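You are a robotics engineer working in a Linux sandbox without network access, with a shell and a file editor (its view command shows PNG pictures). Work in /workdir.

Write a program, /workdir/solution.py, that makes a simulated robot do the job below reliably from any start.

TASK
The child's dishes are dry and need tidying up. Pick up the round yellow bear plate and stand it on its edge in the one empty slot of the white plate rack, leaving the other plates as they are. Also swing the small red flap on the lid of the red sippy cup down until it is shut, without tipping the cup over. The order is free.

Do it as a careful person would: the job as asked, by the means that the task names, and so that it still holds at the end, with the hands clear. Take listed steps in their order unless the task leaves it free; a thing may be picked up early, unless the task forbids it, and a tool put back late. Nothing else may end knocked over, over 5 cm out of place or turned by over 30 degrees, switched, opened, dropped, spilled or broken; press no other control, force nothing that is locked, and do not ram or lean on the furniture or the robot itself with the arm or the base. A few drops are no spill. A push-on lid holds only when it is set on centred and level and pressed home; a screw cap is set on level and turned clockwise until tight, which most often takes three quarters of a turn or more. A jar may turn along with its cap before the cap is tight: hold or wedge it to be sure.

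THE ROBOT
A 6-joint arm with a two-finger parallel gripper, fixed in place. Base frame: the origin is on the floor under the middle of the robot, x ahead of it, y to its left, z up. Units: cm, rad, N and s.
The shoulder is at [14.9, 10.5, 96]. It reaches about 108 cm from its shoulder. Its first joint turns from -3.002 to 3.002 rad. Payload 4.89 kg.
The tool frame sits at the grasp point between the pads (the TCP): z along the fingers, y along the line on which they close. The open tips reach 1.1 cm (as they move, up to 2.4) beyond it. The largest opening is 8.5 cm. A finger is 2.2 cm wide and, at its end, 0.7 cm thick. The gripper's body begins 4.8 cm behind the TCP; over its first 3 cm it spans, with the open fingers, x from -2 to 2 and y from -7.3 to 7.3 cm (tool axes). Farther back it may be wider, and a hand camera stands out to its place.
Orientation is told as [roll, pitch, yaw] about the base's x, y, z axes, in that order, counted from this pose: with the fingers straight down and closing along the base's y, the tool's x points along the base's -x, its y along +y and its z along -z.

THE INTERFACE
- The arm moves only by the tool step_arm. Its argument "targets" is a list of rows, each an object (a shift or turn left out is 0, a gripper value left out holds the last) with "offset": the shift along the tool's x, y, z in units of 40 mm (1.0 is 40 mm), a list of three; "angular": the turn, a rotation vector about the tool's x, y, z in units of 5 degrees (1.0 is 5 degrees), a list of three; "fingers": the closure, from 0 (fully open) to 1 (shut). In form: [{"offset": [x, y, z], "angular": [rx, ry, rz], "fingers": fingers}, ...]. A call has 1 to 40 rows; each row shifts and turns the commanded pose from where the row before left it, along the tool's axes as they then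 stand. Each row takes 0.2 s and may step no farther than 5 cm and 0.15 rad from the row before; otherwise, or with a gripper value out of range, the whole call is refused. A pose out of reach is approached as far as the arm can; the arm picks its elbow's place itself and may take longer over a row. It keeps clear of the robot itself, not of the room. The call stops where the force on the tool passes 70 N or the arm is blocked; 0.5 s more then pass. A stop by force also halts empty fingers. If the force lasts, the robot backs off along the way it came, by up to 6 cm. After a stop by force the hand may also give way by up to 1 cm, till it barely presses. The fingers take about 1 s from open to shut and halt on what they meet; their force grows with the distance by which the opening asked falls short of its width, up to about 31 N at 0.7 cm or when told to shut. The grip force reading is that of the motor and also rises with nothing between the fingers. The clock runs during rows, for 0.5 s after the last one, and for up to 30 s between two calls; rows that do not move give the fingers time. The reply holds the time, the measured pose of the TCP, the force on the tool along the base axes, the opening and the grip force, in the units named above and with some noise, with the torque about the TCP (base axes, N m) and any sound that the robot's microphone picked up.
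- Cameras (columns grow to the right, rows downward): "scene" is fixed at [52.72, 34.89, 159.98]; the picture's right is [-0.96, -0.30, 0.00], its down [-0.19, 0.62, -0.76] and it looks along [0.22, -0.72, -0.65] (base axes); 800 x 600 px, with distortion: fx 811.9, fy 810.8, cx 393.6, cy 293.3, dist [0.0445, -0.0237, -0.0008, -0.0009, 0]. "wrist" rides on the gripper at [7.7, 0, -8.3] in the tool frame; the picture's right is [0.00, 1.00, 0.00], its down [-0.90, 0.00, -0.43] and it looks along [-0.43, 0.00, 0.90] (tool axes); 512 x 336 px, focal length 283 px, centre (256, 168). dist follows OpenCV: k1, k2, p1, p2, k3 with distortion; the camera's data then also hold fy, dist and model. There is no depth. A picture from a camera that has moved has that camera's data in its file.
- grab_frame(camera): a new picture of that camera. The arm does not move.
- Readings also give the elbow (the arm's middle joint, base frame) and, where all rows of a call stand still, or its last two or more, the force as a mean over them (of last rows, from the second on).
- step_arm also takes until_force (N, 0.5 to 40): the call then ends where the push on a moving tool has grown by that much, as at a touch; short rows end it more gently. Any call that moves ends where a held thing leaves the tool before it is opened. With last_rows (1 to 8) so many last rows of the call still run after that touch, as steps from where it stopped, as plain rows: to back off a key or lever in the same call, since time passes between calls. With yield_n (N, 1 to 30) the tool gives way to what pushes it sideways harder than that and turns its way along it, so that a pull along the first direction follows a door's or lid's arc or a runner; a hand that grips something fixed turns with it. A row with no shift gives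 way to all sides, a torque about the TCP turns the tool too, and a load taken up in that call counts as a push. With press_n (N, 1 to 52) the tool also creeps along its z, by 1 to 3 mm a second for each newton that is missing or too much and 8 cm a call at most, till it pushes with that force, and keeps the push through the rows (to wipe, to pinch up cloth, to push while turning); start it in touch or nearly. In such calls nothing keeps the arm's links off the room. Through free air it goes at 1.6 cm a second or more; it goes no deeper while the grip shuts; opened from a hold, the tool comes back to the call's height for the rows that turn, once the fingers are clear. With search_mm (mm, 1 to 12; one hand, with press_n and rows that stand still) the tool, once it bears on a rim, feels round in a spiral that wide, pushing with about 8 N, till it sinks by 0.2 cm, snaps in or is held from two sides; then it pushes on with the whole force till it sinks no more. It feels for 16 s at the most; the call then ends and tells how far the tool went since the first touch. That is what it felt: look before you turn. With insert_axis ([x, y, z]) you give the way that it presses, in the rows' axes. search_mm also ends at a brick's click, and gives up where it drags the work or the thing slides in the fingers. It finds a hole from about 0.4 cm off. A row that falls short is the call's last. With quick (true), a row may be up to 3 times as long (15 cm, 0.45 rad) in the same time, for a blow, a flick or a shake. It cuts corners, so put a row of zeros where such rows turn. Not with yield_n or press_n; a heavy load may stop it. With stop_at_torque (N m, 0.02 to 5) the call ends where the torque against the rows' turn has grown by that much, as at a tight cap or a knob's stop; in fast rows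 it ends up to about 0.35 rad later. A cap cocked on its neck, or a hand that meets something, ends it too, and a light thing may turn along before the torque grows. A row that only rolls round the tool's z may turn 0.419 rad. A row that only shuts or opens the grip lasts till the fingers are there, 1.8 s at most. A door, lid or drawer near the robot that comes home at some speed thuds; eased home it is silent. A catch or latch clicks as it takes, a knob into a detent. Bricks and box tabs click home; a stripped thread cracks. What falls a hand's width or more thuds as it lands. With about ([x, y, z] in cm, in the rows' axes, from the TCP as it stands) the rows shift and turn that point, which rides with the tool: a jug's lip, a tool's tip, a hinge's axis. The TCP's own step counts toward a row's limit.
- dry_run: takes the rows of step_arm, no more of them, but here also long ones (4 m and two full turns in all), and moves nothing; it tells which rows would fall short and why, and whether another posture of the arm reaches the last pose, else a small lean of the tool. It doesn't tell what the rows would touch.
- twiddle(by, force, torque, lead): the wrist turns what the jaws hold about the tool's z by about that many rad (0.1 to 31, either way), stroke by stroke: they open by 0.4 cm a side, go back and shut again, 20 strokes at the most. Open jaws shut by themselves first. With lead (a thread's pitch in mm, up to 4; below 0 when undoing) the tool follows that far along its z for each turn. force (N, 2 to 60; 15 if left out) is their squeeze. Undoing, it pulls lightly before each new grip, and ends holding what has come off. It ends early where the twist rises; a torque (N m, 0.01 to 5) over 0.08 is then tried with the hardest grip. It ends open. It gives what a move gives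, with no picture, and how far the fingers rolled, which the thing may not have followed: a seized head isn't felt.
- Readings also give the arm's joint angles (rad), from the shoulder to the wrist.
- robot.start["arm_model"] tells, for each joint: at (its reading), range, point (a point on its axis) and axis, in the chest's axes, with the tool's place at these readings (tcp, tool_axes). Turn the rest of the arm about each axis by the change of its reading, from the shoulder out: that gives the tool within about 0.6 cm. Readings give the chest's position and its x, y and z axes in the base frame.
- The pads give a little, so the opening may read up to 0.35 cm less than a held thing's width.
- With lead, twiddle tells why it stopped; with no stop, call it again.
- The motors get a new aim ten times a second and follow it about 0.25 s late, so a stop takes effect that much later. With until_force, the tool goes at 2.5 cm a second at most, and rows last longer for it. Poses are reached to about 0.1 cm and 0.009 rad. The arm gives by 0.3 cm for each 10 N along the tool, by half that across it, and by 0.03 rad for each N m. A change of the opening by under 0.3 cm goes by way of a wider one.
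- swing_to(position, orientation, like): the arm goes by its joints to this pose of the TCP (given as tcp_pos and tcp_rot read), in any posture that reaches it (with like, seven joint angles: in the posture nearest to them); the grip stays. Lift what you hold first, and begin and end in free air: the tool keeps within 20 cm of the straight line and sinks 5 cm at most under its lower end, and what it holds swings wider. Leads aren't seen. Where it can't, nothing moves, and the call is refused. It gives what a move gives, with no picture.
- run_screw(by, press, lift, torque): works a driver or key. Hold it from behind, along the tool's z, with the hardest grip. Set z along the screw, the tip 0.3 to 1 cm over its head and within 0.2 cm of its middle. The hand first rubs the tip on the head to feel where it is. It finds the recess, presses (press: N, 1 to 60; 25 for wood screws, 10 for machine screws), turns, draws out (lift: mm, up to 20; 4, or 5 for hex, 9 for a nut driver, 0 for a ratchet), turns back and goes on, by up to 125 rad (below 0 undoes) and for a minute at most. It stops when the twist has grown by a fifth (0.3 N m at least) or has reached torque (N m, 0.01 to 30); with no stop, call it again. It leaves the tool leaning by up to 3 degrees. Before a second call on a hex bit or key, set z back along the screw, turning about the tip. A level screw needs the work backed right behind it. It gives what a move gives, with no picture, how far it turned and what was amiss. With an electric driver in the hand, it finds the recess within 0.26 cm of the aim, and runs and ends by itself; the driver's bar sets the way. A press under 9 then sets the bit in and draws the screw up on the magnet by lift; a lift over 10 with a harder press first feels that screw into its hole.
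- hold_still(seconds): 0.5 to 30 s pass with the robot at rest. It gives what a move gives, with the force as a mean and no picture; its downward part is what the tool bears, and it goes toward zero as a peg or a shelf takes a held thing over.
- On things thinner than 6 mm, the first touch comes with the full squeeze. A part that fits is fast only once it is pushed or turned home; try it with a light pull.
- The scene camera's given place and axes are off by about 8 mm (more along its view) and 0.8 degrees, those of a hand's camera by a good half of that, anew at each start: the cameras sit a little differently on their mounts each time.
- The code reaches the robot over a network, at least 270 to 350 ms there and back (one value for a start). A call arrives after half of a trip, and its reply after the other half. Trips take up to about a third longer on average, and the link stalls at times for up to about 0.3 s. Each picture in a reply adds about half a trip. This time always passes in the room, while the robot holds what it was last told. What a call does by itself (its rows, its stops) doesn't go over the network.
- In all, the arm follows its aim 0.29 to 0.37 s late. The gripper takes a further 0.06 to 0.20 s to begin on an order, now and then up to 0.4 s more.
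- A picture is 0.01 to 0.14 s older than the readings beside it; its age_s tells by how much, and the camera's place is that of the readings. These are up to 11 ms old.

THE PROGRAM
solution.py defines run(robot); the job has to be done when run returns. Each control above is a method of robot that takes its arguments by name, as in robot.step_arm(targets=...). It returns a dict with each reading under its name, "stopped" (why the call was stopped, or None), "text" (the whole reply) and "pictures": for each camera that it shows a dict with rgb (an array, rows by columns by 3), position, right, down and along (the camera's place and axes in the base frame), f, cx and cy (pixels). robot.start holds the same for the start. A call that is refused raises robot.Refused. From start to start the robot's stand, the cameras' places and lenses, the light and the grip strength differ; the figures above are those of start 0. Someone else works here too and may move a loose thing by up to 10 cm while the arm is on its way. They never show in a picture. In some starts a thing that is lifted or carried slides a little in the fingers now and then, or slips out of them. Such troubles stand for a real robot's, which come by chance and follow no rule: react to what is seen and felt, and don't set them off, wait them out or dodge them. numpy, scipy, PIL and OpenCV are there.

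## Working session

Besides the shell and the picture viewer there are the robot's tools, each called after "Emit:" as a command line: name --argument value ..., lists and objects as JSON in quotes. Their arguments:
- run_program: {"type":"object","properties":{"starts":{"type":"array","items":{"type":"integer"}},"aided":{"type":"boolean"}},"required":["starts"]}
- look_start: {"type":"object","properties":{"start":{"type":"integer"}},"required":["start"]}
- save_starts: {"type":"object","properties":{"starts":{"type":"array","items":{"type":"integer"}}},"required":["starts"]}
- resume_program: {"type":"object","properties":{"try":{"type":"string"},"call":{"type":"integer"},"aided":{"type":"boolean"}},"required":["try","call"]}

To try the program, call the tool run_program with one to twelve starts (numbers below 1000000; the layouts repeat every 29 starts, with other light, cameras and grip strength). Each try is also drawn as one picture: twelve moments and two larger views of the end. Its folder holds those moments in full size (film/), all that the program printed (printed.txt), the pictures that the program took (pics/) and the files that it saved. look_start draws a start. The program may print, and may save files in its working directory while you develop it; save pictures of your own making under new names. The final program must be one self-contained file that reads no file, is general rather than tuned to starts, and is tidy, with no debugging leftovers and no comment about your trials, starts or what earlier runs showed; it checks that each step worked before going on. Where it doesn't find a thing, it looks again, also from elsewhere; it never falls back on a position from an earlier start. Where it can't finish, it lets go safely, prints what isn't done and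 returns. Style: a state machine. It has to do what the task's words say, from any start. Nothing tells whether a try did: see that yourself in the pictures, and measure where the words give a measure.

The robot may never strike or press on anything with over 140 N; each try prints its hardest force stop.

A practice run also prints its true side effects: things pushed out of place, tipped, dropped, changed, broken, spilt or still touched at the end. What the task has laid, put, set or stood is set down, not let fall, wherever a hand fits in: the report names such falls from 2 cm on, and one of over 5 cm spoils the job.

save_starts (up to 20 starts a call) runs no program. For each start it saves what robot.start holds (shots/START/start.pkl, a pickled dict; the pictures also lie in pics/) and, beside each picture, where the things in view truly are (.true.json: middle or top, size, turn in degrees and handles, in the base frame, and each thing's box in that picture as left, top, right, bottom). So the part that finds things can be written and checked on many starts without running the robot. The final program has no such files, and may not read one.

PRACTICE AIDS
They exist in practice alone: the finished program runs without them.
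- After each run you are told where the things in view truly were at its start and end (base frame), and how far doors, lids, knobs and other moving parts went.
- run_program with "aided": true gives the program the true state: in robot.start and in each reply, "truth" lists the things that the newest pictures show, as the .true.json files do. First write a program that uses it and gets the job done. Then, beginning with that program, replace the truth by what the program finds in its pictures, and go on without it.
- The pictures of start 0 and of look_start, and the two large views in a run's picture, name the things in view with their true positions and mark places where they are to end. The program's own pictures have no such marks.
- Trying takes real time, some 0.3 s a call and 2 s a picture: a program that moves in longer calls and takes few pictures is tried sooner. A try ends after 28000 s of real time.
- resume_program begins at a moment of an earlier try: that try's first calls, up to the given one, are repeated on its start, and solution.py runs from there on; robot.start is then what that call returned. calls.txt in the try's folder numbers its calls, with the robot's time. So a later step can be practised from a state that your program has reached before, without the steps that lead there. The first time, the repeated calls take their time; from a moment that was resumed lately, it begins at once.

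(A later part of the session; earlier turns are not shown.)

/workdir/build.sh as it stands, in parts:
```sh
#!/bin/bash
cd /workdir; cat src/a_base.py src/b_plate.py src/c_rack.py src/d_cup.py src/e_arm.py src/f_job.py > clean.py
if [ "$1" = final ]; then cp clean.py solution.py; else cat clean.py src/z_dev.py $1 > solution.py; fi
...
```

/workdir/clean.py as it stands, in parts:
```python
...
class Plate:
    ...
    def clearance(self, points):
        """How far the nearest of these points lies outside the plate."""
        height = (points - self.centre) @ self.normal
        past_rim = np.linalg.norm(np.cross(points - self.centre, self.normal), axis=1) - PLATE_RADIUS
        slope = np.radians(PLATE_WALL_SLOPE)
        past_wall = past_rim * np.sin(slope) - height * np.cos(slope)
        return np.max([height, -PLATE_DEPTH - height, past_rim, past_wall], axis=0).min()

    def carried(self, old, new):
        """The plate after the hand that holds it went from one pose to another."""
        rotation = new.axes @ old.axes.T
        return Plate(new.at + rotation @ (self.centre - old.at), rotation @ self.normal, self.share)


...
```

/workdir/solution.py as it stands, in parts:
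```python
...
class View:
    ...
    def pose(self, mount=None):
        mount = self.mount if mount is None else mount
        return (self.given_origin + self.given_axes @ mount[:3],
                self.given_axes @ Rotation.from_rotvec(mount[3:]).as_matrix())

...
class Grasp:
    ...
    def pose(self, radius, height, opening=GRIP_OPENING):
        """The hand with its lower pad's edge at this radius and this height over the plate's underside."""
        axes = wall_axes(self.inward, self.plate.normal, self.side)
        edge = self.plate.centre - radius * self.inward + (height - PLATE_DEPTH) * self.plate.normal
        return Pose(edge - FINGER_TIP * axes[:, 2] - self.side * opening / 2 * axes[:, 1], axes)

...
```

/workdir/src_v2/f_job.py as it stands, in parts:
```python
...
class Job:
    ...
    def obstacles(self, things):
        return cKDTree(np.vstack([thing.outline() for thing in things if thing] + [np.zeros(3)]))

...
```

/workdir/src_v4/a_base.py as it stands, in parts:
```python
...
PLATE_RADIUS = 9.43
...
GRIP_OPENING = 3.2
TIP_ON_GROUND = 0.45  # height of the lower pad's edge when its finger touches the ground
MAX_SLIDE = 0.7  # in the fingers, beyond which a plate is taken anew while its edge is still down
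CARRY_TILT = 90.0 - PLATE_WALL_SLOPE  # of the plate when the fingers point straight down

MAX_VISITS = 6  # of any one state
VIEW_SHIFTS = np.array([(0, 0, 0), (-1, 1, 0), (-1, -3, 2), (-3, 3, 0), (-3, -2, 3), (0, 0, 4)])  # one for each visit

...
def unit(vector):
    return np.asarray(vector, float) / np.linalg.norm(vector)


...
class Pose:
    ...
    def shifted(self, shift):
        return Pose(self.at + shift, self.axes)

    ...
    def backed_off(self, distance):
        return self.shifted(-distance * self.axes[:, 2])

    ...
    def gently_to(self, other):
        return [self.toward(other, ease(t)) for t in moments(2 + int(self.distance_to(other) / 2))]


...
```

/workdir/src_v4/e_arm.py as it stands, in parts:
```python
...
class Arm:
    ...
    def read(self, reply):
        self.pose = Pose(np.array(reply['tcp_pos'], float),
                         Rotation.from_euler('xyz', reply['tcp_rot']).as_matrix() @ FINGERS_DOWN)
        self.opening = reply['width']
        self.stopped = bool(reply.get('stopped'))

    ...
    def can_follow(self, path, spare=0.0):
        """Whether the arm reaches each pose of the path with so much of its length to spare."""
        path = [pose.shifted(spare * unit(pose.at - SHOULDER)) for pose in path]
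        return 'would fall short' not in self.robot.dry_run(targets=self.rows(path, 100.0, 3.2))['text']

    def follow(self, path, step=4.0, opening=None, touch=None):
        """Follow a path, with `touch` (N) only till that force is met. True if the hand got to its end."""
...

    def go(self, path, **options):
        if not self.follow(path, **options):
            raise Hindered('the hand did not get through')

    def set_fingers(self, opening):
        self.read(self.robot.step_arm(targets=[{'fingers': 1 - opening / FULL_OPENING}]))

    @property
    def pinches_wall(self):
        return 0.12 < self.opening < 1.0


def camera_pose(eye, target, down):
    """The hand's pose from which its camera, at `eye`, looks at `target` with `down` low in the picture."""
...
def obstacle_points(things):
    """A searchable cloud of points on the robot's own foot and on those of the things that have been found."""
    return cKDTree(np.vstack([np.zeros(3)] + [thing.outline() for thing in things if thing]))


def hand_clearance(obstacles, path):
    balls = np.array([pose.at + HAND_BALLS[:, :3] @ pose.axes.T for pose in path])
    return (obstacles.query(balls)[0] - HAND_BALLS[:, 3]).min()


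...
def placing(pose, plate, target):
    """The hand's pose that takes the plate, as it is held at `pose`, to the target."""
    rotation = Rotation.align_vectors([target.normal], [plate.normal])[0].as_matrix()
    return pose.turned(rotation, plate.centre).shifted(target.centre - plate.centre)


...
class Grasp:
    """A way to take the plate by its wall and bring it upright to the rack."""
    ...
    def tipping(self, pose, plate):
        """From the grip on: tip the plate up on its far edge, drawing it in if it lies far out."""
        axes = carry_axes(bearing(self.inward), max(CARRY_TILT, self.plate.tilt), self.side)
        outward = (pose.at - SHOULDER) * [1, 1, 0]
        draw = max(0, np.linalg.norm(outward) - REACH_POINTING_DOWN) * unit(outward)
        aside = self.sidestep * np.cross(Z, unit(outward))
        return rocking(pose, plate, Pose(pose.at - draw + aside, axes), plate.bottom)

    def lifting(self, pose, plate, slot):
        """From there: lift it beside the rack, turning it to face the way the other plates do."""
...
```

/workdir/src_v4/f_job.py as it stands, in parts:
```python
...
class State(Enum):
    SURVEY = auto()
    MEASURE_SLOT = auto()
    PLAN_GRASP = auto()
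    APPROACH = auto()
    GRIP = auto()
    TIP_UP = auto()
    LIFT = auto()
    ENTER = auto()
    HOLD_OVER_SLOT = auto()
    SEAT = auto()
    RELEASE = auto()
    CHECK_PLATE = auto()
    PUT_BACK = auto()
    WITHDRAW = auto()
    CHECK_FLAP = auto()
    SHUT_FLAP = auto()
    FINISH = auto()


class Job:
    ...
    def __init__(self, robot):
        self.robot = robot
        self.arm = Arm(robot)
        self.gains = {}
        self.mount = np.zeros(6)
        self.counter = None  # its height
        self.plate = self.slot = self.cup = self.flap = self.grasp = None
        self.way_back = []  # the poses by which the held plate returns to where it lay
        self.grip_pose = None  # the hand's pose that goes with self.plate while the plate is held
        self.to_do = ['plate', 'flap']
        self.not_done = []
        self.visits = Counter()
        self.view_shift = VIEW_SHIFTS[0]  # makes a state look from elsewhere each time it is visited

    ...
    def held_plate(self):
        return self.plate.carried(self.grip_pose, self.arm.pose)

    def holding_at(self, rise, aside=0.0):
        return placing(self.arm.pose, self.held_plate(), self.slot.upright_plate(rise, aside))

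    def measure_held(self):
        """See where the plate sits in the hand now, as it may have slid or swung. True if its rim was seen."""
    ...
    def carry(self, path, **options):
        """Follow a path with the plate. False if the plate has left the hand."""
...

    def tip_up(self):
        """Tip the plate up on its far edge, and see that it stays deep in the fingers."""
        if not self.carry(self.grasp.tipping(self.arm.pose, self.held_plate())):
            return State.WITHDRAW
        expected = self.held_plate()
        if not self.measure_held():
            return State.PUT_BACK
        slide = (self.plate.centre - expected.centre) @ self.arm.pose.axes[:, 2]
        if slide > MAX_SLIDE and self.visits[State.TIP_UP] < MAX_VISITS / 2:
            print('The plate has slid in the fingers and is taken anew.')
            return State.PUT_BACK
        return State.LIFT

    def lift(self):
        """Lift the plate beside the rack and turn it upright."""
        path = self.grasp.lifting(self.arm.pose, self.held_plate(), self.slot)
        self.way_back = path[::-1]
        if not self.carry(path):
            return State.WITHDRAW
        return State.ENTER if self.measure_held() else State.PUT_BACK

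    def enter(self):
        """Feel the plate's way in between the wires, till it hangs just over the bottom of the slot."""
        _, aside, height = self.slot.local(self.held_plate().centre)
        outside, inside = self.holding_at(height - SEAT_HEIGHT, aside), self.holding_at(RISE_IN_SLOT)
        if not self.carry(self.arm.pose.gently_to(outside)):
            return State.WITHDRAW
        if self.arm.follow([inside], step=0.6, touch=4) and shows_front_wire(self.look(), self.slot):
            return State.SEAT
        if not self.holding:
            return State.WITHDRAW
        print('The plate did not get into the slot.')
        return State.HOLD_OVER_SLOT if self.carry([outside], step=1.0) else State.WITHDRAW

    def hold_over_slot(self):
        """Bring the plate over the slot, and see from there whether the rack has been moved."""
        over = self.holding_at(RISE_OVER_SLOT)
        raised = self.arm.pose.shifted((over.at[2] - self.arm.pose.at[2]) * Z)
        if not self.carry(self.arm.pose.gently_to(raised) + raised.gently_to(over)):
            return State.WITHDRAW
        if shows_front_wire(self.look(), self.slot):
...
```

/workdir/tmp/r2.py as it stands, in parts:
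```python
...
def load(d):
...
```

```bash
cd /workdir && python tmp/depth.py 032 033 030 2>&1 | cut -c1-200; cat tmp/nom.py
```

```text
032_start1011 g 7.3/7.9 t 7.3/7.9 l 8.1/8.7
032_start200 g 7.0/7.9 t 6.9/7.9 l 7.1/7.9
032_start201 g 7.1/7.8 t 7.4/7.7 l 7.2/8.0
032_start202 g 7.1/8.0 t 7.0/7.9 l 7.2/8.1
032_start203 g 7.0/7.9 t 7.0/7.8 l 7.2/8.1
032_start204 g 7.0/7.9 t 7.3/7.8 l 7.8/8.5
032_start205 g 7.1/8.0 t 7.0/7.9 l 7.2/8.1
032_start206 g 6.9/7.9 t 6.9/7.8 l 8.4/9.4
032_start207 g 7.1/8.0 t 6.9/7.9 l 7.4/8.3
032_start208 g 7.0/7.7 t 7.0/7.7 l 7.0/7.8
032_start209 g 7.4/8.2 t 7.4/8.1 g 7.0/7.9 t 7.0/7.9 l 7.6/8.4
032_start210 g 7.0/7.8 t 6.9/7.8 l 7.0/8.0
033_start1011 g 7.3/8.0 t 7.4/7.8 l 7.6/8.3 l 7.7/8.3 l 7.7/8.3 l 7.6/8.2 l 7.6/8.3
033_start204 g 7.1/8.0 t 7.2/7.9 l 7.2/8.1 l 7.2/8.0 l 7.9/8.6 l 7.7/8.7 l 7.6/8.6
033_start206 g 6.9/7.8 t 6.8/7.8 l 6.9/7.8 l 6.8/7.9 l 7.3/8.2 l 7.2/8.2 l 7.2/8.2
033_start209 g 7.2/8.0 t 7.2/7.9 l 7.4/8.1 l 7.5/8.1 l 7.8/8.5 l 8.3/9.1 l 8.1/9.1
033_start41 g 7.0/7.8 t 6.9/7.7 l 7.7/8.6 l 7.8/8.6 l 8.3/9.0 l 8.2/9.0 l 8.1/9.0
033_start46 g 7.1/7.8 t 6.9/7.7 l 7.0/7.8 l 6.9/7.9 l 7.1/7.9 l 7.7/8.6 l 7.7/8.5
Traceback (most recent call last):
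  File "/workdir/tmp/depth.py", line 6, in <module>
    M=pickle.load(open(d+'/notes.pkl','rb')); L=pickle.load(open(d+'/log.pkl','rb'))
                  ~~~~^^^^^^^^^^^^^^^^^^^^^
FileNotFoundError: [Errno 2] No such file or directory: 'runs/030_start68/notes.pkl'
import sys,time
exec(open('/workdir/clean.py').read())
np.set_printoptions(precision=1,suppress=True,linewidth=220)
for sh in ([0,0,0],[5,5,0],[-5,5,0],[5,-5,0],[-5,-5,0]):
    sh=np.array(sh,float)
    slot=Slot(np.array([74.7,-35.9,88.])+sh,0.0)
    p=Plate(np.array([89,-16,90.95])+sh,Z.copy()); c=Cup(np.array([76.8,-2.6,98.75])+sh,96)
    obs=cKDTree(np.vstack([slot.outline(),c.outline()]))
    t=time.time(); r=ranked_grasps(p,slot,obs)
    print(sh,len(r),'%.1fs'%(time.time()-t),[(round(bearing(g.inward)),g.side,g.sidestep,g.rise) for g,_ in r[:6]]); continue
    for yaw,side in ((-6,1),(6,-1)):
        g=Grasp(p,heading(yaw),side,0,6); grip=g.around(opening=0.5); tip=g.tipping(grip,p)
        going=tip[1::2]+g.lifting(tip[-1],p.carried(grip,tip[-1]),slot)[::-2][::-1]
        held=[p.carried(grip,q) for q in going]
        print('  ',yaw,side,'hand coming %.1f'%hand_clearance(obs,[g.beside(0),g.around()]),'going %.1f'%hand_clearance(obs,going))
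        print('    rack',np.array([h.clearance(slot.outline()) for h in held])[:22]); print('    cup ',np.array([h.clearance(c.outline()) for h in held])[:22])
```

```bash
cd /workdir && python - <<'EOF'
import pickle,numpy as np
from scipy.spatial.transform import Rotation
np.set_printoptions(precision=2,suppress=True,linewidth=170)
L=pickle.load(open('runs/018_start46/log.pkl','rb'))
for s,r in L:
    if 'tcp_pos' in r: pose=(np.array(r['tcp_pos']),Rotation.from_euler('xyz',r['tcp_rot']).as_matrix()@np.diag([-1.,1,-1]))
    t=[t for t in r.get('truth',[]) if t['name']=='yellow bear plate']
    if t and 'wrist' in r.get('pictures',{}) and s in('grip','tip_up','lift','regrip','stand','bring'):
        print(s,(np.array(t[0]['centre'])-pose[0])@pose[1],pose[1][:,2],t[0]['tilt'])
EOF
grep -n "FULL_BITE\|def bite" -A1 runs/018_start46/solution.py | head -20
```

```text
grip [ 0.27 -5.45  7.81] [ 0.74 -0.08 -0.67] 2
regrip [ 0.29 -5.42  8.61] [ 0.67  0.03 -0.74] 91
regrip [-0.29 -5.43  8.3 ] [ 0.67  0.02 -0.74] 90
lift [-0.38 -5.45  8.23] [ 0.67  0.   -0.74] 90
bring [-0.27 -5.48  8.27] [ 0.68 -0.   -0.74] 90
bring [-0.27 -5.48  8.27] [ 0.68 -0.   -0.74] 90
61:FULL_BITE = 2.6  # how far the fingers can reach over the rim
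62-SAFE_BITE = 1.5  # the least that will do for carrying the plate over the rack
--
648:def bite(pose, plate):
649-    """How far the fingers reach over the plate's rim."""
--
982:        deeper = deeper.backed_off(bite(deeper, plate) - FULL_BITE)
983-        arm.set_fingers(1.0)
```

```bash
cd /workdir && python - <<'EOF'
import re
def sub(f,a,b):
    s=open(f).read(); assert s.count(a)==1,(f,a,s.count(a)); open(f,'w').write(s.replace(a,b))
sub('src/a_base.py',"MAX_SLIDE = 0.7  # in the fingers, beyond which a plate is taken anew while its edge is still down\n",
"GRIP_DEPTH = 7.0  # from the TCP along the fingers to the middle of a plate that is fully gripped\n"
"MAX_SLIDE = 0.7  # from there, beyond which the plate is gripped anew\n")
sub('src/a_base.py',"MAX_VISITS = 6  # of any one state\n","LIFT_STAGE = 10  # poses between two looks at the lifted plate\nMAX_VISITS = 6  # of any one state\n")
open('src/e_arm.py','a').write('''

def ways_to_stand(pose, plate, ground, obstacles):
    """Clear ways to bring the held plate upright, a little over the ground close by; the shortest first."""
    ways = []
    for shift in sorted(product(range(-6, 7, 2), range(-4, 5, 2)), key=np.linalg.norm):
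        spot = np.r_[plate.centre[:2] + shift, ground + PLATE_RADIUS + 1.5]
        way = pose.gently_to(placing(pose, plate, Plate(spot, unit(plate.normal * [1, 1, 0]))))
        plate_clearance = min(plate.carried(pose, step).clearance(obstacles.data) for step in way[1:])
        if min(plate_clearance, hand_clearance(obstacles, way)) > 0.7:
            ways.append(way)
    return ways
''')
f='src/f_job.py'
sub(f,"    LIFT = auto()\n","    LIFT = auto()\n    REGRIP = auto()\n")
sub(f,"        self.way_back = []  # the poses by which the held plate returns to where it lay\n",
"        self.way_on = []  # the poses of the lift that are still to come\n        self.way_back = []  # the poses by which the held plate returns to where it lay\n")
sub(f,"    def holding_at(self","""    @property
    def slide(self):
        \"\"\"How far the plate was out of a full grip when it was last seen.\"\"\"
        return (self.plate.centre - self.grip_pose.at) @ self.grip_pose.axes[:, 2] - GRIP_DEPTH

    def holding_at(self""")
s=open(f).read()
a=s.index("    def tip_up(self):"); b=s.index("    def enter(self):")
s=s[:a]+'''    def tip_up(self):
        """Tip the plate up on its far edge, and see that it stays deep in the fingers."""
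        if not self.carry(self.grasp.tipping(self.arm.pose, self.held_plate())):
            return State.WITHDRAW
        if not self.measure_held():
            return State.PUT_BACK
        if self.slide > MAX_SLIDE and self.visits[State.TIP_UP] < MAX_VISITS / 2:
            print('The plate has slid in the fingers and is taken anew.')
            return State.PUT_BACK
        self.way_on = self.grasp.lifting(self.arm.pose, self.held_plate(), self.slot)
        self.way_back = self.way_on[::-1]
        return State.LIFT

    def lift(self):
        """Lift the plate beside the rack and turn it upright, seeing on the way that it stays deep in the fingers."""
        while True:
            stage, self.way_on = self.way_on[:LIFT_STAGE], self.way_on[LIFT_STAGE:]
            if not self.carry(stage):
                return State.WITHDRAW
            seen = self.measure_held()
            if not self.way_on:
                return State.ENTER if seen else State.PUT_BACK
            if self.slide > MAX_SLIDE and self.visits[State.LIFT] < MAX_VISITS / 2:
                print('The plate has slid in the fingers and is taken anew.')
                return State.REGRIP

    def regrip(self):
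        """Stand the plate on its edge, and slide the loosened fingers fully over its wall again."""
        arm, left, ground = self.arm, self.arm.pose, self.grasp.plate.bottom
        ways = ways_to_stand(left, self.held_plate(), ground, obstacle_points([self.slot, self.cup]))
        way = next((way for way in ways[:5] if arm.can_follow(way, spare=1.0)), None)
        if way is None:
            return State.PUT_BACK if len(self.way_on) > len(self.way_back) / 2 else State.LIFT
        if arm.follow(way, touch=4):
            arm.follow([way[-1].shifted(-3 * Z)], step=0.2, touch=3)
        if not self.holding:
            return State.WITHDRAW
        if arm.stopped and self.measure_held() and self.plate.bottom < ground + 0.5:
            deeper = arm.pose.backed_off(-self.slide)
            arm.set_fingers(1.0)
            arm.follow([deeper], step=0.2, touch=10)
            arm.set_fingers(0.0)
            self.grip_pose = arm.pose
            if not (self.holding and self.measure_held()):
                return State.PUT_BACK
        self.way_on = [pose for pose in way[::-1] if pose.at[2] > arm.pose.at[2]] + [left] + self.way_on
        return State.LIFT

'''+s[b:]
open(f,'w').write(s)
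EOF
cat > tmp/x_sh.py <<'EOF'

import os
def prepare(job):
    g = globals(); f = job.robot.f
    test = TESTS.get(os.getcwd().split('start')[-1], TESTS.get('any'))
    print('TEST', test, file=f)
    shallow, stage = test
    around = Grasp.around; n = [0]
    Grasp.around = lambda s, height=0.15, opening=GRIP_OPENING: around(s, height, opening).backed_off(shallow if job.visits[State.GRIP] == 1 and job.robot.state == 'grip' else 0)
    mh = job.measure_held
    def measure():
        seen = mh()
        if job.robot.state == 'lift': n[0] += 1
        g['MAX_SLIDE'] = 0.7 if n[0] >= stage else 9
        print('   held', seen, 'slide %.2f' % job.slide, 'bottom %.2f' % job.plate.bottom, 'tilt %.0f' % job.plate.tilt, file=f)
        return seen
    job.measure_held = measure
TESTS = {'any': (0.9, 2), '212': (0.9, 3), '213': (0.9, 1)}
EOF
./build.sh tmp/x_sh.py
```

```text
(no output)
```

Emit:
run_program --starts '[211,212,213]' --aided true

```text
start 211: the program ran to its end; ended at 156 s after 75 calls; force stops 0; side effects: rack rod was changed; picture: runs/034_start211/film.png
truly, at the start (base frame, cm): yellow bear plate middle [84.0, -11.0, 89.9], turned -90.0 degrees; front plate rack slot top [69.7, -30.9, 89.7], turned -90.0 degrees; sippy cup flap middle [71.6, 2.4, 100.1], turned to 110.0 degrees (shut 0.0, open 120.0); sippy cup lid middle [71.8, 2.4, 95.1], turned -86.0 degrees; red sippy cup middle [71.8, 2.4, 93.2], turned -86.0 degrees
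truly, at the end (base frame, cm): yellow bear plate middle [70.1, -30.9, 99.0], turned 91.0 degrees; front plate rack slot top [69.7, -30.9, 89.7], turned -90.0 degrees; sippy cup flap middle [70.3, 2.4, 99.3], turned to -0.0 degrees (shut 0.0, open 120.0); sippy cup lid middle [71.9, 2.5, 95.1], turned -85.0 degrees; red sippy cup middle [71.9, 2.5, 93.2], turned -85.0 degrees; drying rack rod middle [77.3, 6.6, 88.4], turned to 0.0 degrees (shut -60.0, open 75.0); drying rack rod middle [77.3, 8.5, 88.4], turned to -0.0 degrees (shut -60.0, open 75.0); drying rack rod middle [77.3, 4.8, 88.4], turned to -0.0 degrees (shut -60.0, open 75.0); drying rack rod middle [77.3, 10.3, 88.4], turned to 0.0 degrees (shut -60.0, open 75.0); drying rack rod middle [77.3, 2.9, 88.4], turned to -0.0 degrees (shut -60.0, open 75.0); drying rack rod middle [77.4, 1.0, 88.4], turned to 0.1 degrees (shut -60.0, open 75.0); drying rack rod middle [77.4, -0.8, 88.4], turned to -0.3 degrees (shut -60.0, open 75.0); drying rack rod middle [77.4, -2.7, 88.4], turned to 2.2 degrees (shut -60.0, open 75.0); drying rack rod middle [77.4, -4.5, 88.4], turned to 2.9 degrees (shut -60.0, open 75.0); roll-up drying rack middle [77.5, -6.4, 88.5], turned -89.0 degrees; drying rack rod middle [77.5, -8.2, 88.5], turned to -15.4 degrees (shut -60.0, open 75.0)
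truly, parts that move: sippy cup flap turns from 0 (shut) to 120 (open) degrees: 110 at the start, -0 to 110 on the way, -0 at the end; drying rack rod turns from -60 (shut) to 75 (open) degrees: -0 at the start, -0 to -0 on the way, 0 at the end; drying rack rod turns from -60 (shut) to 75 (open) degrees: 0 at the start, -0.1 to 0 on the way, -0 at the end; drying rack rod turns from -60 (shut) to 75 (open) degrees: 0 at the start, 0 to 0.1 on the way, -0 at the end; drying rack rod turns from -60 (shut) to 75 (open) degrees: -0 at the start, -0 to 0.1 on the way, 0 at the end; drying rack rod turns from -60 (shut) to 75 (open) degrees: 0 at the start, 0 to 0 on the way, 0 at the end; drying rack rod turns from -60 (shut) to 75 (open) degrees: 0 at the start, -0.1 to 0 on the way, 0 at the end; drying rack rod turns from -60 (shut) to 75 (open) degrees: -0 at the start, -0 to -0 on the way, 0 at the end
The plate has slid in the fingers and is taken anew.
Done: the yellow plate stands in the rack and the sippy cup's flap is shut.

start 212: the program ran to its end; ended at 317 s after 150 calls; force stops 0; side effects: sippy cup was pushed out of place; roll rack was pushed out of place; rack rod was changed; rack rod was changed; rack rod was changed; picture: runs/034_start212/film.png
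truly, at the start (base frame, cm): yellow bear plate middle [89.0, -16.0, 89.9], turned -90.0 degrees; front plate rack slot top [74.7, -35.9, 89.7], turned -90.0 degrees; sippy cup flap middle [76.6, -2.6, 100.1], turned to 110.0 degrees (shut 0.0, open 120.0); sippy cup lid middle [76.8, -2.6, 95.1], turned -86.0 degrees
truly, at the end (base frame, cm): yellow bear plate middle [75.2, -35.9, 98.9], turned -87.0 degrees; front plate rack slot top [74.7, -35.9, 89.7], turned -90.0 degrees; sippy cup flap middle [75.3, 1.3, 99.3], turned to -0.0 degrees (shut 0.0, open 120.0); sippy cup lid middle [76.3, 0.1, 95.1], turned -141.0 degrees; red sippy cup middle [76.3, 0.1, 93.2], turned -141.0 degrees; tap spout middle [93.5, 14.2, 116.5], turned to 0.0 degrees (shut -35.0, open 75.0); drying rack rod middle [83.7, 3.0, 88.4], turned to 0.1 degrees (shut -60.0, open 75.0); drying rack rod middle [83.6, 1.2, 88.4], turned to -0.0 degrees (shut -60.0, open 75.0); drying rack rod middle [83.8, 4.9, 88.4], turned to -0.2 degrees (shut -60.0, open 75.0); drying rack rod middle [83.4, -0.7, 88.4], turned to 0.0 degrees (shut -60.0, open 75.0); drying rack rod middle [83.3, -2.5, 88.4], turned to -0.0 degrees (shut -60.0, open 75.0); drying rack rod middle [83.2, -4.4, 88.4], turned to 0.5 degrees (shut -60.0, open 75.0); drying rack rod middle [83.0, -6.2, 88.4], turned to -0.5 degrees (shut -60.0, open 75.0); drying rack rod middle [82.9, -8.1, 88.4], turned to -0.7 degrees (shut -60.0, open 75.0); drying rack rod middle [82.5, -13.0, 90.2], turned to -5.6 degrees (shut -60.0, open 75.0); drying rack rod middle [82.7, -9.9, 88.4], turned to 43.6 degrees (shut -60.0, open 75.0)
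truly, parts that move: sippy cup flap turns from 0 (shut) to 120 (open) degrees: 110 at the start, -0 to 110.1 on the way, -0 at the end; middle clip jaw turns from 0 (shut) to 28 (open) degrees: -0 at the start, -0 to -0 on the way, -0 at the end; drying rack rod turns from -60 (shut) to 75 (open) degrees: -0 at the start, -0.1 to -0 on the way, -0 at the end; drying rack rod turns from -60 (shut) to 75 (open) degrees: 0 at the start, 0 to 0.1 on the way, -0 at the end; drying rack rod turns from -60 (shut) to 75 (open) degrees: 0 at the start, -0.1 to 0.1 on the way, 0 at the end; drying rack rod turns from -60 (shut) to 75 (open) degrees: -0 at the start, -0 to 0.1 on the way, 0 at the end; drying rack rod turns from -60 (shut) to 75 (open) degrees: 0 at the start, -0.1 to 0 on the way, -0 at the end; drying rack rod turns from -60 (shut) to 75 (open) degrees: 0 at the start, -0.1 to 0 on the way, -0 at the end
The plate has slid in the fingers and is taken anew.
The plate slipped out of the fingers.
The plate has slid in the fingers and is taken anew.
The plate slipped out of the fingers.
Done: the yellow plate stands in the rack and the sippy cup's flap is shut.

start 213: the program ran to its end; ended at 205 s after 105 calls; force stops 0; side effects: none; picture: runs/034_start213/film.png
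truly, at the start (base frame, cm): yellow bear plate middle [94.0, -11.0, 89.9], turned -90.0 degrees; front plate rack slot top [79.7, -30.9, 89.7], turned -90.0 degrees; sippy cup flap middle [81.6, 2.4, 100.1], turned to 110.0 degrees (shut 0.0, open 120.0); sippy cup lid middle [81.8, 2.4, 95.1], turned -86.0 degrees; red sippy cup middle [81.8, 2.4, 93.2], turned -86.0 degrees
truly, at the end (base frame, cm): yellow bear plate middle [80.2, -30.9, 98.8], turned 90.0 degrees; front plate rack slot top [79.7, -30.9, 89.7], turned -90.0 degrees; sippy cup flap middle [80.2, 2.2, 99.3], turned to -0.0 degrees (shut 0.0, open 120.0); sippy cup lid middle [81.8, 2.4, 95.1], turned -86.0 degrees; red sippy cup middle [81.8, 2.4, 93.2], turned -86.0 degrees; drying rack rod middle [87.3, 6.4, 88.4], turned to -0.0 degrees (shut -60.0, open 75.0); drying rack rod middle [87.3, 4.6, 88.4], turned to -0.0 degrees (shut -60.0, open 75.0); drying rack rod middle [87.3, 8.3, 88.4], turned to -0.0 degrees (shut -60.0, open 75.0); drying rack rod middle [87.3, 2.7, 88.4], turned to 0.0 degrees (shut -60.0, open 75.0); drying rack rod middle [87.3, 10.1, 88.4], turned to 0.0 degrees (shut -60.0, open 75.0); drying rack rod middle [87.3, 0.8, 88.4], turned to 0.0 degrees (shut -60.0, open 75.0); drying rack rod middle [87.3, -1.0, 88.4], turned to -0.0 degrees (shut -60.0, open 75.0); drying rack rod middle [87.3, -2.9, 88.4], turned to 0.0 degrees (shut -60.0, open 75.0); drying rack rod middle [87.3, -4.7, 88.4], turned to -0.0 degrees (shut -60.0, open 75.0); roll-up drying rack middle [87.3, -6.6, 88.4], turned -90.0 degrees; drying rack rod middle [87.3, -8.4, 88.4], turned to 0.0 degrees (shut -60.0, open 75.0)
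truly, parts that move: sippy cup flap turns from 0 (shut) to 120 (open) degrees: 110 at the start, -0 to 110.1 on the way, -0 at the end; drying rack rod turns from -60 (shut) to 75 (open) degrees: 0 at the start, -0.1 to 0 on the way, 0 at the end; drying rack rod turns from -60 (shut) to 75 (open) degrees: -0 at the start, -0 to -0 on the way, -0 at the end; drying rack rod turns from -60 (shut) to 75 (open) degrees: -0 at the start, -0 to -0 on the way, -0 at the end; drying rack rod turns from -60 (shut) to 75 (open) degrees: 0 at the start, 0 to 0 on the way, 0 at the end; drying rack rod turns from -60 (shut) to 75 (open) degrees: 0 at the start, 0 to 0 on the way, 0 at the end; drying rack rod turns from -60 (shut) to 75 (open) degrees: 0 at the start, 0 to 0 on the way, -0 at the end; drying rack rod turns from -60 (shut) to 75 (open) degrees: -0 at the start, -0 to -0 on the way, 0 at the end
The plate has slid in the fingers and is taken anew.
Done: the yellow plate stands in the rack and the sippy cup's flap is shut.
```

```bash
cd /workdir; for s in 211 212; do echo == $s; sed -n '/^TIP_UP/,/^SEAT/p' runs/034_start$s/moves.txt | grep -v ' pic ' | cut -c1-150 | head -75; done
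```

```text
== 211
TIP_UP
   31 20  [74.6, -10.21, 103.61] F [0.2, -0.5, -1.0] w 0.39 t 64.7   
      TRUTH yellow bear plate [ 80.2 -11.   95.1] -96.0 47 None
   held True slide 0.60 bottom 89.20 tilt 46
   -> LIFT cpu 0.5 plate (array([ 79.89, -11.04,  95.3 ]), array([ 0.71, -0.13,  0.69]), np.float64(0.62)) slot (array([ 69.77, -30.92,  88.05]), np.f
LIFT
   33 10  [71.16, -9.55, 109.98] F [0.4, 0.6, -3.5] w 0.39 t 68.6   
      TRUTH yellow bear plate [ 76.  -10.9 101.1] -102.0 51 None
   held True slide 0.74 bottom 94.79 tilt 50
   35 10  [67.62, -7.67, 114.15] F [0.2, -1.0, -3.7] w 0.39 t 72.6   
      TRUTH yellow bear plate [ 68.4 -10.4 104.3] -160.0 64 None
   held True slide 0.91 bottom 96.54 tilt 64
   -> REGRIP cpu 0.9 plate (array([ 68.2 , -10.22, 104.55]), array([ 0.27, -0.85,  0.44]), np.float64(0.64)) slot (array([ 69.77, -30.92,  88.05]), np
REGRIP
   37 dry every row is in reach
   38 9 4 [68.97, -11.94, 109.51] F [0.5, 0.0, -3.5] w 0.39 t 77.8   
   39 15 3 [68.99, -11.86, 108.11] F [0.3, -0.4, -2.8] w 0.39 t 80.6 stopped in row 10: the force on the tool changed by as much   
      TRUTH yellow bear plate [ 68.4 -10.3  98. ] -162.0 90 None
   held True slide 1.17 bottom 88.80 tilt 90
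   41 1  [68.99, -11.87, 108.13] F [-0.4, 0.3, 0.6] w 1.02 t 83.7   
   42 6 10 [68.76, -11.14, 107.27] F [0.0, 0.1, 3.1] w 1.06 t 85.8   
   43 1  [68.59, -11.25, 107.39] F [-3.8, -1.1, 7.4] w 0.78 t 87.4   
      TRUTH yellow bear plate [ 67.9 -10.1  97.6] -171.0 88 None
   held True slide 3.62 bottom 86.37 tilt 89
   -> LIFT cpu 1.1 plate (array([67.75, -7.42, 95.79]), array([ 0.15, -0.99,  0.02]), np.float64(0.52)) slot (array([ 69.77, -30.92,  88.05]), np.floa
LIFT
   45 10  [67.56, -7.66, 113.94] F [0.3, 0.4, -2.6] w 0.54 t 91.5   
      TRUTH yellow bear plate [ 69.  -10.2 104.4] -155.0 65 None
      TRUTH sippy cup flap [ 71.7   2.5 100.1] None None 110.0
      TRUTH sippy cup lid [71.9  2.5 95.1] -85.0 0 None
   held True slide 0.48 bottom 96.67 tilt 64
   47 11  [69.42, -11.22, 114.86] F [-0.2, -0.5, -3.5] w 0.54 t 95.7   
      TRUTH yellow bear plate [ 69.7 -11.2 104.9] 124.0 83 None
   held True slide 0.48 bottom 96.09 tilt 83
   49 10  [68.05, -11.91, 114.88] F [-0.6, -1.2, -3.6] w 0.54 t 99.9   
      TRUTH yellow bear plate [ 69.6 -12.  105. ] 87.0 91 None
   held True slide 0.46 bottom 96.02 tilt 90
   -> ENTER cpu 1.3 plate (array([ 69.7 , -11.83, 105.45]), array([-1.  ,  0.05, -0.01]), np.float64(0.66)) slot (array([ 69.77, -30.92,  88.05]), np.
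ENTER
   51 2  [68.02, -11.83, 114.9] F [0.8, 0.1, -2.8] w 0.54 t 102.3   
   52 33 4 [67.79, -31.01, 110.56] F [-0.4, -0.5, -3.5] w 0.54 t 111.2   
   -> SEAT cpu 0.0 plate (array([ 69.33, -30.82, 101.12]), array([-1., -0.,  0.]), np.float64(0.66)) slot (array([ 69.77, -30.92,  88.05]), np.float64
SEAT
== 212
TIP_UP
   31 20  [80.19, -14.26, 103.88] F [0.3, 0.6, -2.4] w 0.4 t 65.4   
      TRUTH yellow bear plate [ 85.6 -14.2  95.2] -90.0 48 None
   held True slide 0.91 bottom 88.99 tilt 48
   -> LIFT cpu 0.5 plate (array([ 85.26, -14.29,  95.3 ]), array([0.74, 0.  , 0.67]), np.float64(0.74)) slot (array([ 74.91, -35.92,  87.89]), np.floa
LIFT
   33 10  [76.64, -14.43, 110.3] F [-0.1, 0.0, -2.6] w 0.4 t 69.4   
      TRUTH yellow bear plate [ 81.7 -14.9 101.3] -96.0 50 None
   held True slide 1.09 bottom 94.82 tilt 50
   35 10  [72.36, -13.05, 114.15] F [-0.2, 0.1, -2.3] w 0.4 t 73.5   
      TRUTH yellow bear plate [ 73.6 -15.6 104.3] -156.0 64 None
   held True slide 1.16 bottom 96.34 tilt 64
   37 12  [74.11, -16.28, 114.74] F [0.5, -0.9, -4.1] w 0.4 t 77.9   
      TRUTH yellow bear plate [ 74.6 -15.9 104.1] 126.0 82 None
   held True slide 1.45 bottom 95.21 tilt 82
   -> REGRIP cpu 1.3 plate (array([ 74.78, -15.68, 104.4 ]), array([-0.81, -0.58,  0.14]), np.float64(0.79)) slot (array([ 74.91, -35.92,  87.89]), np
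REGRIP
   39 dry every row is in reach
   40 6 4 [72.91, -17.08, 109.69] F [-0.3, -0.4, -3.1] w 0.4 t 82.4   
   41 15 3 [72.85, -17.08, 108.53] F [0.3, 0.2, -2.7] w 0.4 t 85.0 stopped in row 9: the force on the tool changed by as much a  
      TRUTH yellow bear plate [ 74.5 -15.8  98.1] 126.0 90 None
   held True slide 1.44 bottom 88.96 tilt 90
   43 1  [72.86, -17.08, 108.54] F [0.5, 0.2, 0.0] w 0.99 t 87.4   
   44 8 10 [73.69, -16.62, 107.43] F [0.2, -0.3, -0.3] w 0.99 t 90.0   
   45 1  [73.69, -16.62, 107.43] F [0.3, -0.3, 0.7] w 0.0 t 91.4   
   -> PUT_BACK cpu 0.5 plate (array([ 74.68, -15.6 ,  98.39]), array([-0.81, -0.58,  0.  ]), np.float64(0.72)) slot (array([ 74.91, -35.92,  87.89]), 
PUT_BACK
   46 40  [80.14, -14.14, 104.26] F [0.4, -0.9, -0.6] w 0.0 t 100.5   
   47 1  [80.14, -14.13, 104.1] F [0.0, 0.5, -0.1] w 0.0 t 101.7   
   -> WITHDRAW cpu 0.0 plate (array([ 85.18, -14.44,  96.46]), array([0.74, 0.  , 0.67]), np.float64(0.72)) slot (array([ 74.91, -35.92,  87.89]), np.
WITHDRAW
   48 1  [80.14, -14.13, 104.1] F [0.6, 0.1, -0.1] w 1.21 t 103.3   
   49 8 15 [80.12, -14.06, 111.04] F [-0.6, 0.4, 0.1] w 1.21 t 107.1   
   50 4  [75.24, -14.15, 117.13] F [-0.8, 0.1, 1.2] w 1.21 t 108.9   
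   -> SURVEY cpu 0.0 plate (array([ 74.68, -15.6 ,  98.39]), array([-0.81, -0.58,  0.  ]), np.float64(0.72)) slot (array([ 74.91, -35.92,  87.89]), np
SURVEY
      TRUTH yellow bear plate [ 81.7 -13.4  89.9] 138.0 0 None
      TRUTH sippy cup flap [ 75.   -0.1 100.1] None None 110.0
      TRUTH sippy cup lid [75.1 -0.2 95.1] -137.0 0 None
   52 dry every row is in reach
   53 16  [52.65, -11.9, 128.42] F [0.1, 0.2, 0.2] w 8.53 t 114.2   
   -> MEASURE_SLOT cpu 0.3 plate (array([ 81.26, -13.47,  89.81]), array([0., 0., 1.]), np.float64(1.0)) slot (array([ 74.91, -35.92,  87.89]), np.flo
MEASURE_SLOT
   -> PLAN_GRASP cpu 0.0 plate (array([ 81.26, -13.47,  89.81]), array([0., 0., 1.]), np.float64(1.0)) slot (array([ 74.91, -35.92,  87.89]), np.float
PLAN_GRASP
   55 8  [65.32, -16.59, 115.09] F [0.4, 0.0, 0.1] w 8.53 t 117.5   
   57 8  [65.28, -8.62, 115.22] F [0.1, 0.7, 1.0] w 8.53 t 120.6   
   59 dry every row is in reach
   -> APPROACH cpu 4.2 plate (array([ 81.39, -13.43,  89.81]), array([-0.,  0.,  1.]), np.float64(0.99)) slot (array([ 74.91, -35.92,  87.89]), np.flo
APPROACH
   61 16  [65.97, -20.4, 106.8] F [0.2, 0.5, -0.2] w 3.15 t 130.5   
   64 4 4 [70.29, -18.19, 94.58] F [-0.9, -0.4, 0.5] w 3.15 t 138.0   
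   -> GRIP cpu 0.6 plate (array([ 81.39, -13.43,  89.81]), array([-0.,  0.,  1.]), np.float64(0.99)) slot (array([ 74.91, -35.92,  87.89]), np.float64
GRIP
   67 5 4 [70.55, -18.21, 92.45] F [-0.5, -0.3, -0.7] w 3.15 t 141.2   
   68 8 3 [70.63, -18.21, 92.0] F [-1.6, 0.4, 1.6] w 3.15 t 143.3 stopped in row 6: the force on the tool changed by as much a  
   69 1  [70.64, -18.22, 92.09] F [-0.3, -0.5, 0.0] w 3.15 t 144.6   
   70 11 8 [74.45, -16.54, 92.14] F [-1.1, -1.1, -1.9] w 3.19 t 147.8   
   71 1  [74.05, -16.72, 91.62] F [-0.1, 0.4, -0.6] w 1.82 t 149.7   
   72 1  [73.77, -16.8, 91.08] F [0.9, -0.9, 2.9] w 0.63 t 151.6   
   73 1  [73.77, -16.77, 91.13] F [3.4, 0.6, 5.1] w 0.41 t 153.2   
      TRUTH yellow bear plate [ 82.5 -12.9  90. ] 138.0 0 None
   held True slide 0.26 bottom 88.67 tilt 0
   -> TIP_UP cpu 0.5 plate (array([ 82.34, -12.89,  89.82]), array([-0.01, -0.  ,  1.  ]), np.float64(0.78)) slot (array([ 74.91, -35.92,  87.89]), np
TIP_UP
   75 20  [73.75, -16.76, 103.34] F [-0.1, -1.1, -2.9] w 0.41 t 159.1   
      TRUTH yellow bear plate [ 78.6 -14.6  95.3] 132.0 49 None
   held True slide 0.40 bottom 88.82 tilt 49
   -> LIFT cpu 0.5 plate (array([ 78.41, -14.65,  95.24]), array([0.67, 0.33, 0.66]), np.float64(0.75)) slot (array([ 74.91, -35.92,  87.89]), np.floa
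LIFT
   77 10  [72.48, -17.83, 109.62] F [-0.6, -0.3, -3.0] w 0.41 t 163.1   
      TRUTH yellow bear plate [ 77.  -15.3 101.6] 136.0 50 None
   held True slide 0.28 bottom 95.04 tilt 50
   79 10  [73.13, -20.07, 113.71] F [0.3, -0.2, -4.2] w 0.41 t 167.0   
      TRUTH yellow bear plate [ 73.6 -17.2 104. ] -177.0 64 None
```

View /workdir/runs/034_start211/film.png

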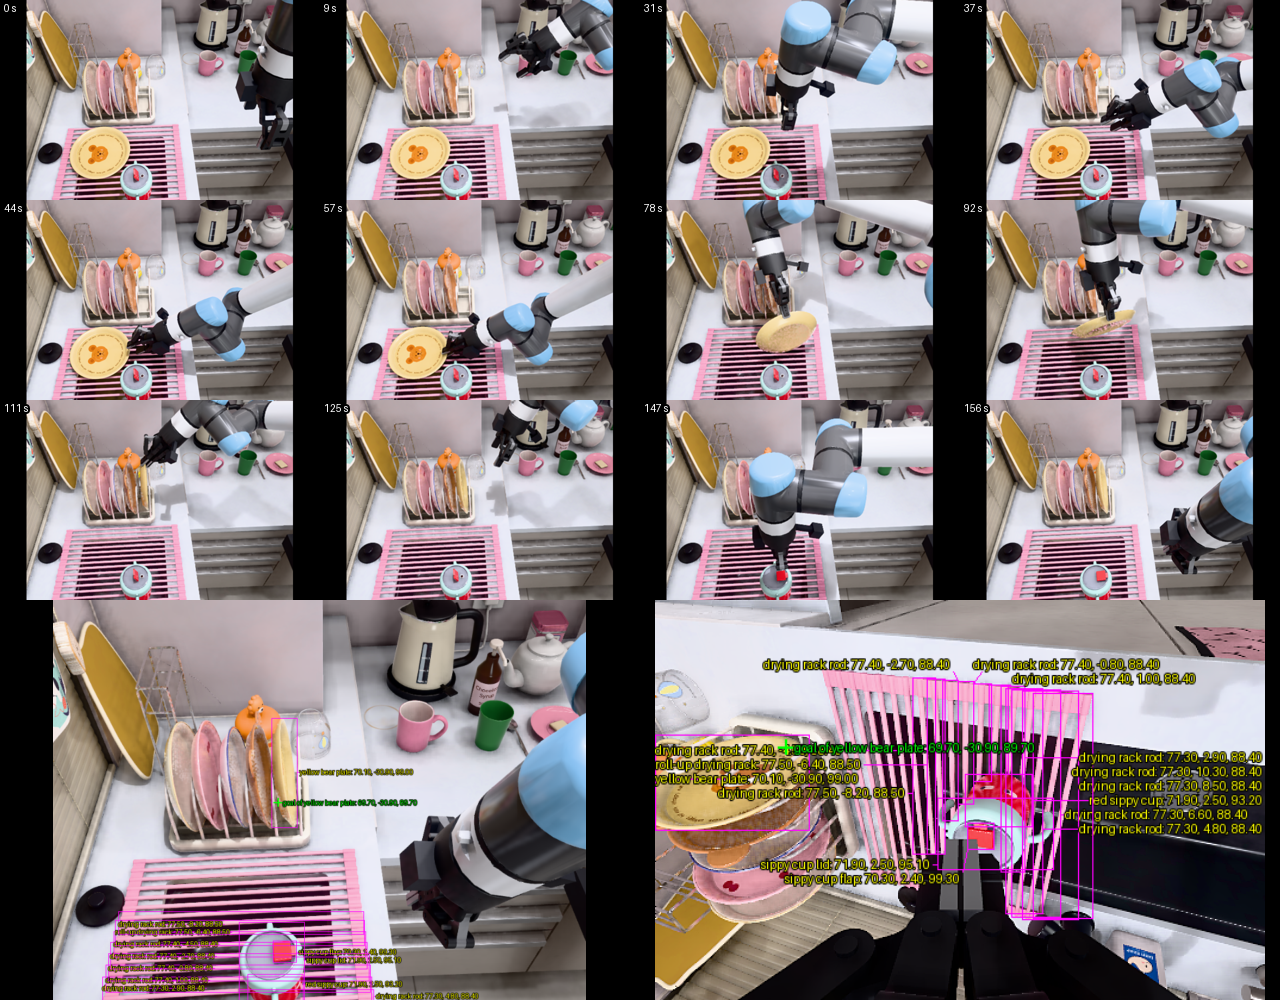

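```bash
cd /workdir && awk '/^LIFT/{n++} n>=2' runs/034_start212/moves.txt | grep -v ' pic ' | cut -c1-140 | sed -n '1,42p'; echo ==== 213; sed -n '/^LIFT/,/^SURVEY/p' runs/034_start213/moves.txt | grep -v ' pic ' | cut -c1-140 | head -30
```

```text
LIFT
   77 10  [72.48, -17.83, 109.62] F [-0.6, -0.3, -3.0] w 0.41 t 163.1   
      TRUTH yellow bear plate [ 77.  -15.3 101.6] 136.0 50 None
   held True slide 0.28 bottom 95.04 tilt 50
   79 10  [73.13, -20.07, 113.71] F [0.3, -0.2, -4.2] w 0.41 t 167.0   
      TRUTH yellow bear plate [ 73.6 -17.2 104. ] -177.0 64 None
   held True slide 1.11 bottom 95.91 tilt 64
   -> REGRIP cpu 0.9 plate (array([ 73.49, -17.5 , 103.89]), array([0.13, 0.89, 0.45]), np.float64(0.75)) slot (array([ 74.91, -35.92,  87.8
REGRIP
   81 dry every row is in reach
   82 9 4 [73.85, -15.64, 109.65] F [0.7, -0.3, -4.1] w 0.41 t 172.0   
   83 15 3 [73.77, -15.69, 108.11] F [0.5, 0.6, -2.2] w 0.41 t 174.9 stopped in row 11: the force on the tool changed by as much   
      TRUTH yellow bear plate [ 73.5 -17.4  98.1] 172.0 90 None
   held True slide 1.18 bottom 88.71 tilt 90
   85 1  [73.77, -15.7, 108.12] F [-0.3, 0.0, 0.1] w 1.01 t 177.2   
   86 6 10 [73.66, -16.47, 107.22] F [-0.8, 0.1, 0.2] w 1.01 t 179.4   
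   87 1  [73.64, -16.45, 107.24] F [-0.7, -0.3, 0.7] w 0.0 t 180.9   
   -> PUT_BACK cpu 0.5 plate (array([ 73.47, -17.82,  98.14]), array([0.15, 0.99, 0.  ]), np.float64(0.66)) slot (array([ 74.91, -35.92,  87
PUT_BACK
   88 31  [73.81, -16.79, 104.13] F [-1.3, 0.9, 0.0] w 0.0 t 188.2   
   -> WITHDRAW cpu 0.0 plate (array([ 78.44, -14.69,  96.45]), array([0.67, 0.31, 0.67]), np.float64(0.66)) slot (array([ 74.91, -35.92,  87
WITHDRAW
   89 1  [73.79, -16.74, 104.14] F [-0.1, -0.1, -0.2] w 1.21 t 189.6   
   90 7 15 [73.76, -16.71, 111.16] F [0.7, -0.3, 0.7] w 1.21 t 193.4   
   91 4  [68.88, -16.84, 117.06] F [0.4, 0.0, 0.3] w 1.21 t 195.3   
   -> SURVEY cpu 0.0 plate (array([ 73.47, -17.82,  98.14]), array([0.15, 0.99, 0.  ]), np.float64(0.66)) slot (array([ 74.91, -35.92,  87.8
SURVEY
      TRUTH yellow bear plate [ 72.7 -22.7  95.1] -166.0 45 None
      TRUTH sippy cup flap [ 75.   -0.5 100.1] None None 110.1
      TRUTH sippy cup lid [75.1 -0.6 95.1] -137.0 0 None
   93 dry every row is in reach
   94 8  [56.12, -25.34, 129.35] F [-0.2, 0.0, 0.3] w 8.55 t 198.8   
   -> MEASURE_SLOT cpu 0.7 plate (array([ 72.41, -23.06,  95.09]), array([-0.01,  0.7 ,  0.71]), np.float64(1.0)) slot (array([ 74.91, -35.9
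MEASURE_SLOT
   -> PLAN_GRASP cpu 0.0 plate (array([ 72.41, -23.06,  95.09]), array([-0.01,  0.7 ,  0.71]), np.float64(1.0)) slot (array([ 74.91, -35.92,
PLAN_GRASP
   96 8  [56.22, -28.78, 122.02] F [-0.3, -0.2, -0.1] w 8.55 t 202.4   
   98 8  [56.47, -20.62, 121.86] F [0.1, 0.1, -0.8] w 8.55 t 205.5   
   100 dry would fall short: row 1, 2, 3, 4, 5, 6, 7, 8, 9, 10, 11, 12, 13, 14, 15, 16, 17 (row 1: jo
   101 dry every row is in reach
   -> APPROACH cpu 8.1 plate (array([ 72.5 , -23.03,  95.09]), array([-0.02,  0.7 ,  0.71]), np.float64(1.0)) slot (array([ 74.91, -35.92,  
APPROACH
==== 213
LIFT
   33 10  [80.75, -9.59, 110.39] F [0.5, 0.5, -2.9] w 0.37 t 65.2   
      TRUTH yellow bear plate [ 85.7 -10.9 101.4] -102.0 51 None
   held True slide 1.08 bottom 94.91 tilt 50
   -> REGRIP cpu 0.5 plate (array([ 85.39, -10.97, 101.51]), array([ 0.74, -0.2 ,  0.64]), np.float64(0.67)) slot (array([ 79.78, -30.95,  8
REGRIP
   35 dry would fall short: row 5, 6, 7, 8, 9, 10, 11 (row 5: joint 3 at its end (1 is at the should
   36 dry would fall short: row 5, 6, 7, 8, 9, 10, 11 (row 5: joint 3 at its end (1 is at the should
   37 dry would fall short: row 5, 6, 7, 8, 9, 10, 11, 12 (row 5: joint 3 at its end (1 is at the sh
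   38 dry would fall short: row 5, 6, 7, 8, 9, 10, 11, 12 (row 5: joint 3 at its end (1 is at the sh
   39 dry would fall short: row 5, 6, 7, 8, 9, 10, 11, 12 (row 5: joint 3 at its end (1 is at the sh
   -> PUT_BACK cpu 0.1 plate (array([ 85.39, -10.97, 101.51]), array([ 0.74, -0.2 ,  0.64]), np.float64(0.67)) slot (array([ 79.78, -30.95, 
PUT_BACK
   40 11  [83.78, -9.88, 105.07] F [-0.4, 0.0, -3.3] w 0.37 t 70.9   
      TRUTH yellow bear plate [ 89.  -10.8  96.2] -97.0 50 None
   held True slide 1.22 bottom 89.80 tilt 49
   42 38 10 [83.99, -9.19, 92.61] F [0.8, -0.8, -3.8] w 0.44 t 80.4   
   43 20 4 [84.0, -9.21, 91.66] F [-0.4, -0.5, -2.5] w 0.42 t 82.7 stopped in row 7: the force on the tool changed by as much a  
   -> WITHDRAW cpu 0.5 plate (array([ 93.86, -11.04,  89.74]), array([-0.02, -0.  ,  1.  ]), np.float64(0.63)) slot (array([ 79.78, -30.95, 
WITHDRAW
   44 1  [84.01, -9.22, 91.68] F [0.6, -0.3, 0.1] w 1.21 t 84.2   
   45 7 15 [78.89, -8.21, 96.17] F [0.1, 0.5, -0.3] w 1.21 t 87.8   
   46 4  [73.54, -8.3, 102.33] F [0.3, 0.5, 1.1] w 1.21 t 89.5   
   -> SURVEY cpu 0.0 plate (array([ 88.72, -10.92,  96.19]), array([ 0.74, -0.13,  0.66]), np.float64(0.63)) slot (array([ 79.78, -30.95,  8
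SURVEY
LIFT
   73 10  [80.83, -9.58, 109.71] F [0.2, 0.2, -3.8] w 0.4 t 139.8   
      TRUTH yellow bear plate [ 85.9 -10.6 101.8] -102.0 50 None
   held True slide -0.02 bottom 95.43 tilt 49
   75 10  [77.29, -7.72, 113.81] F [0.4, -0.9, -3.4] w 0.4 t 143.8   
```

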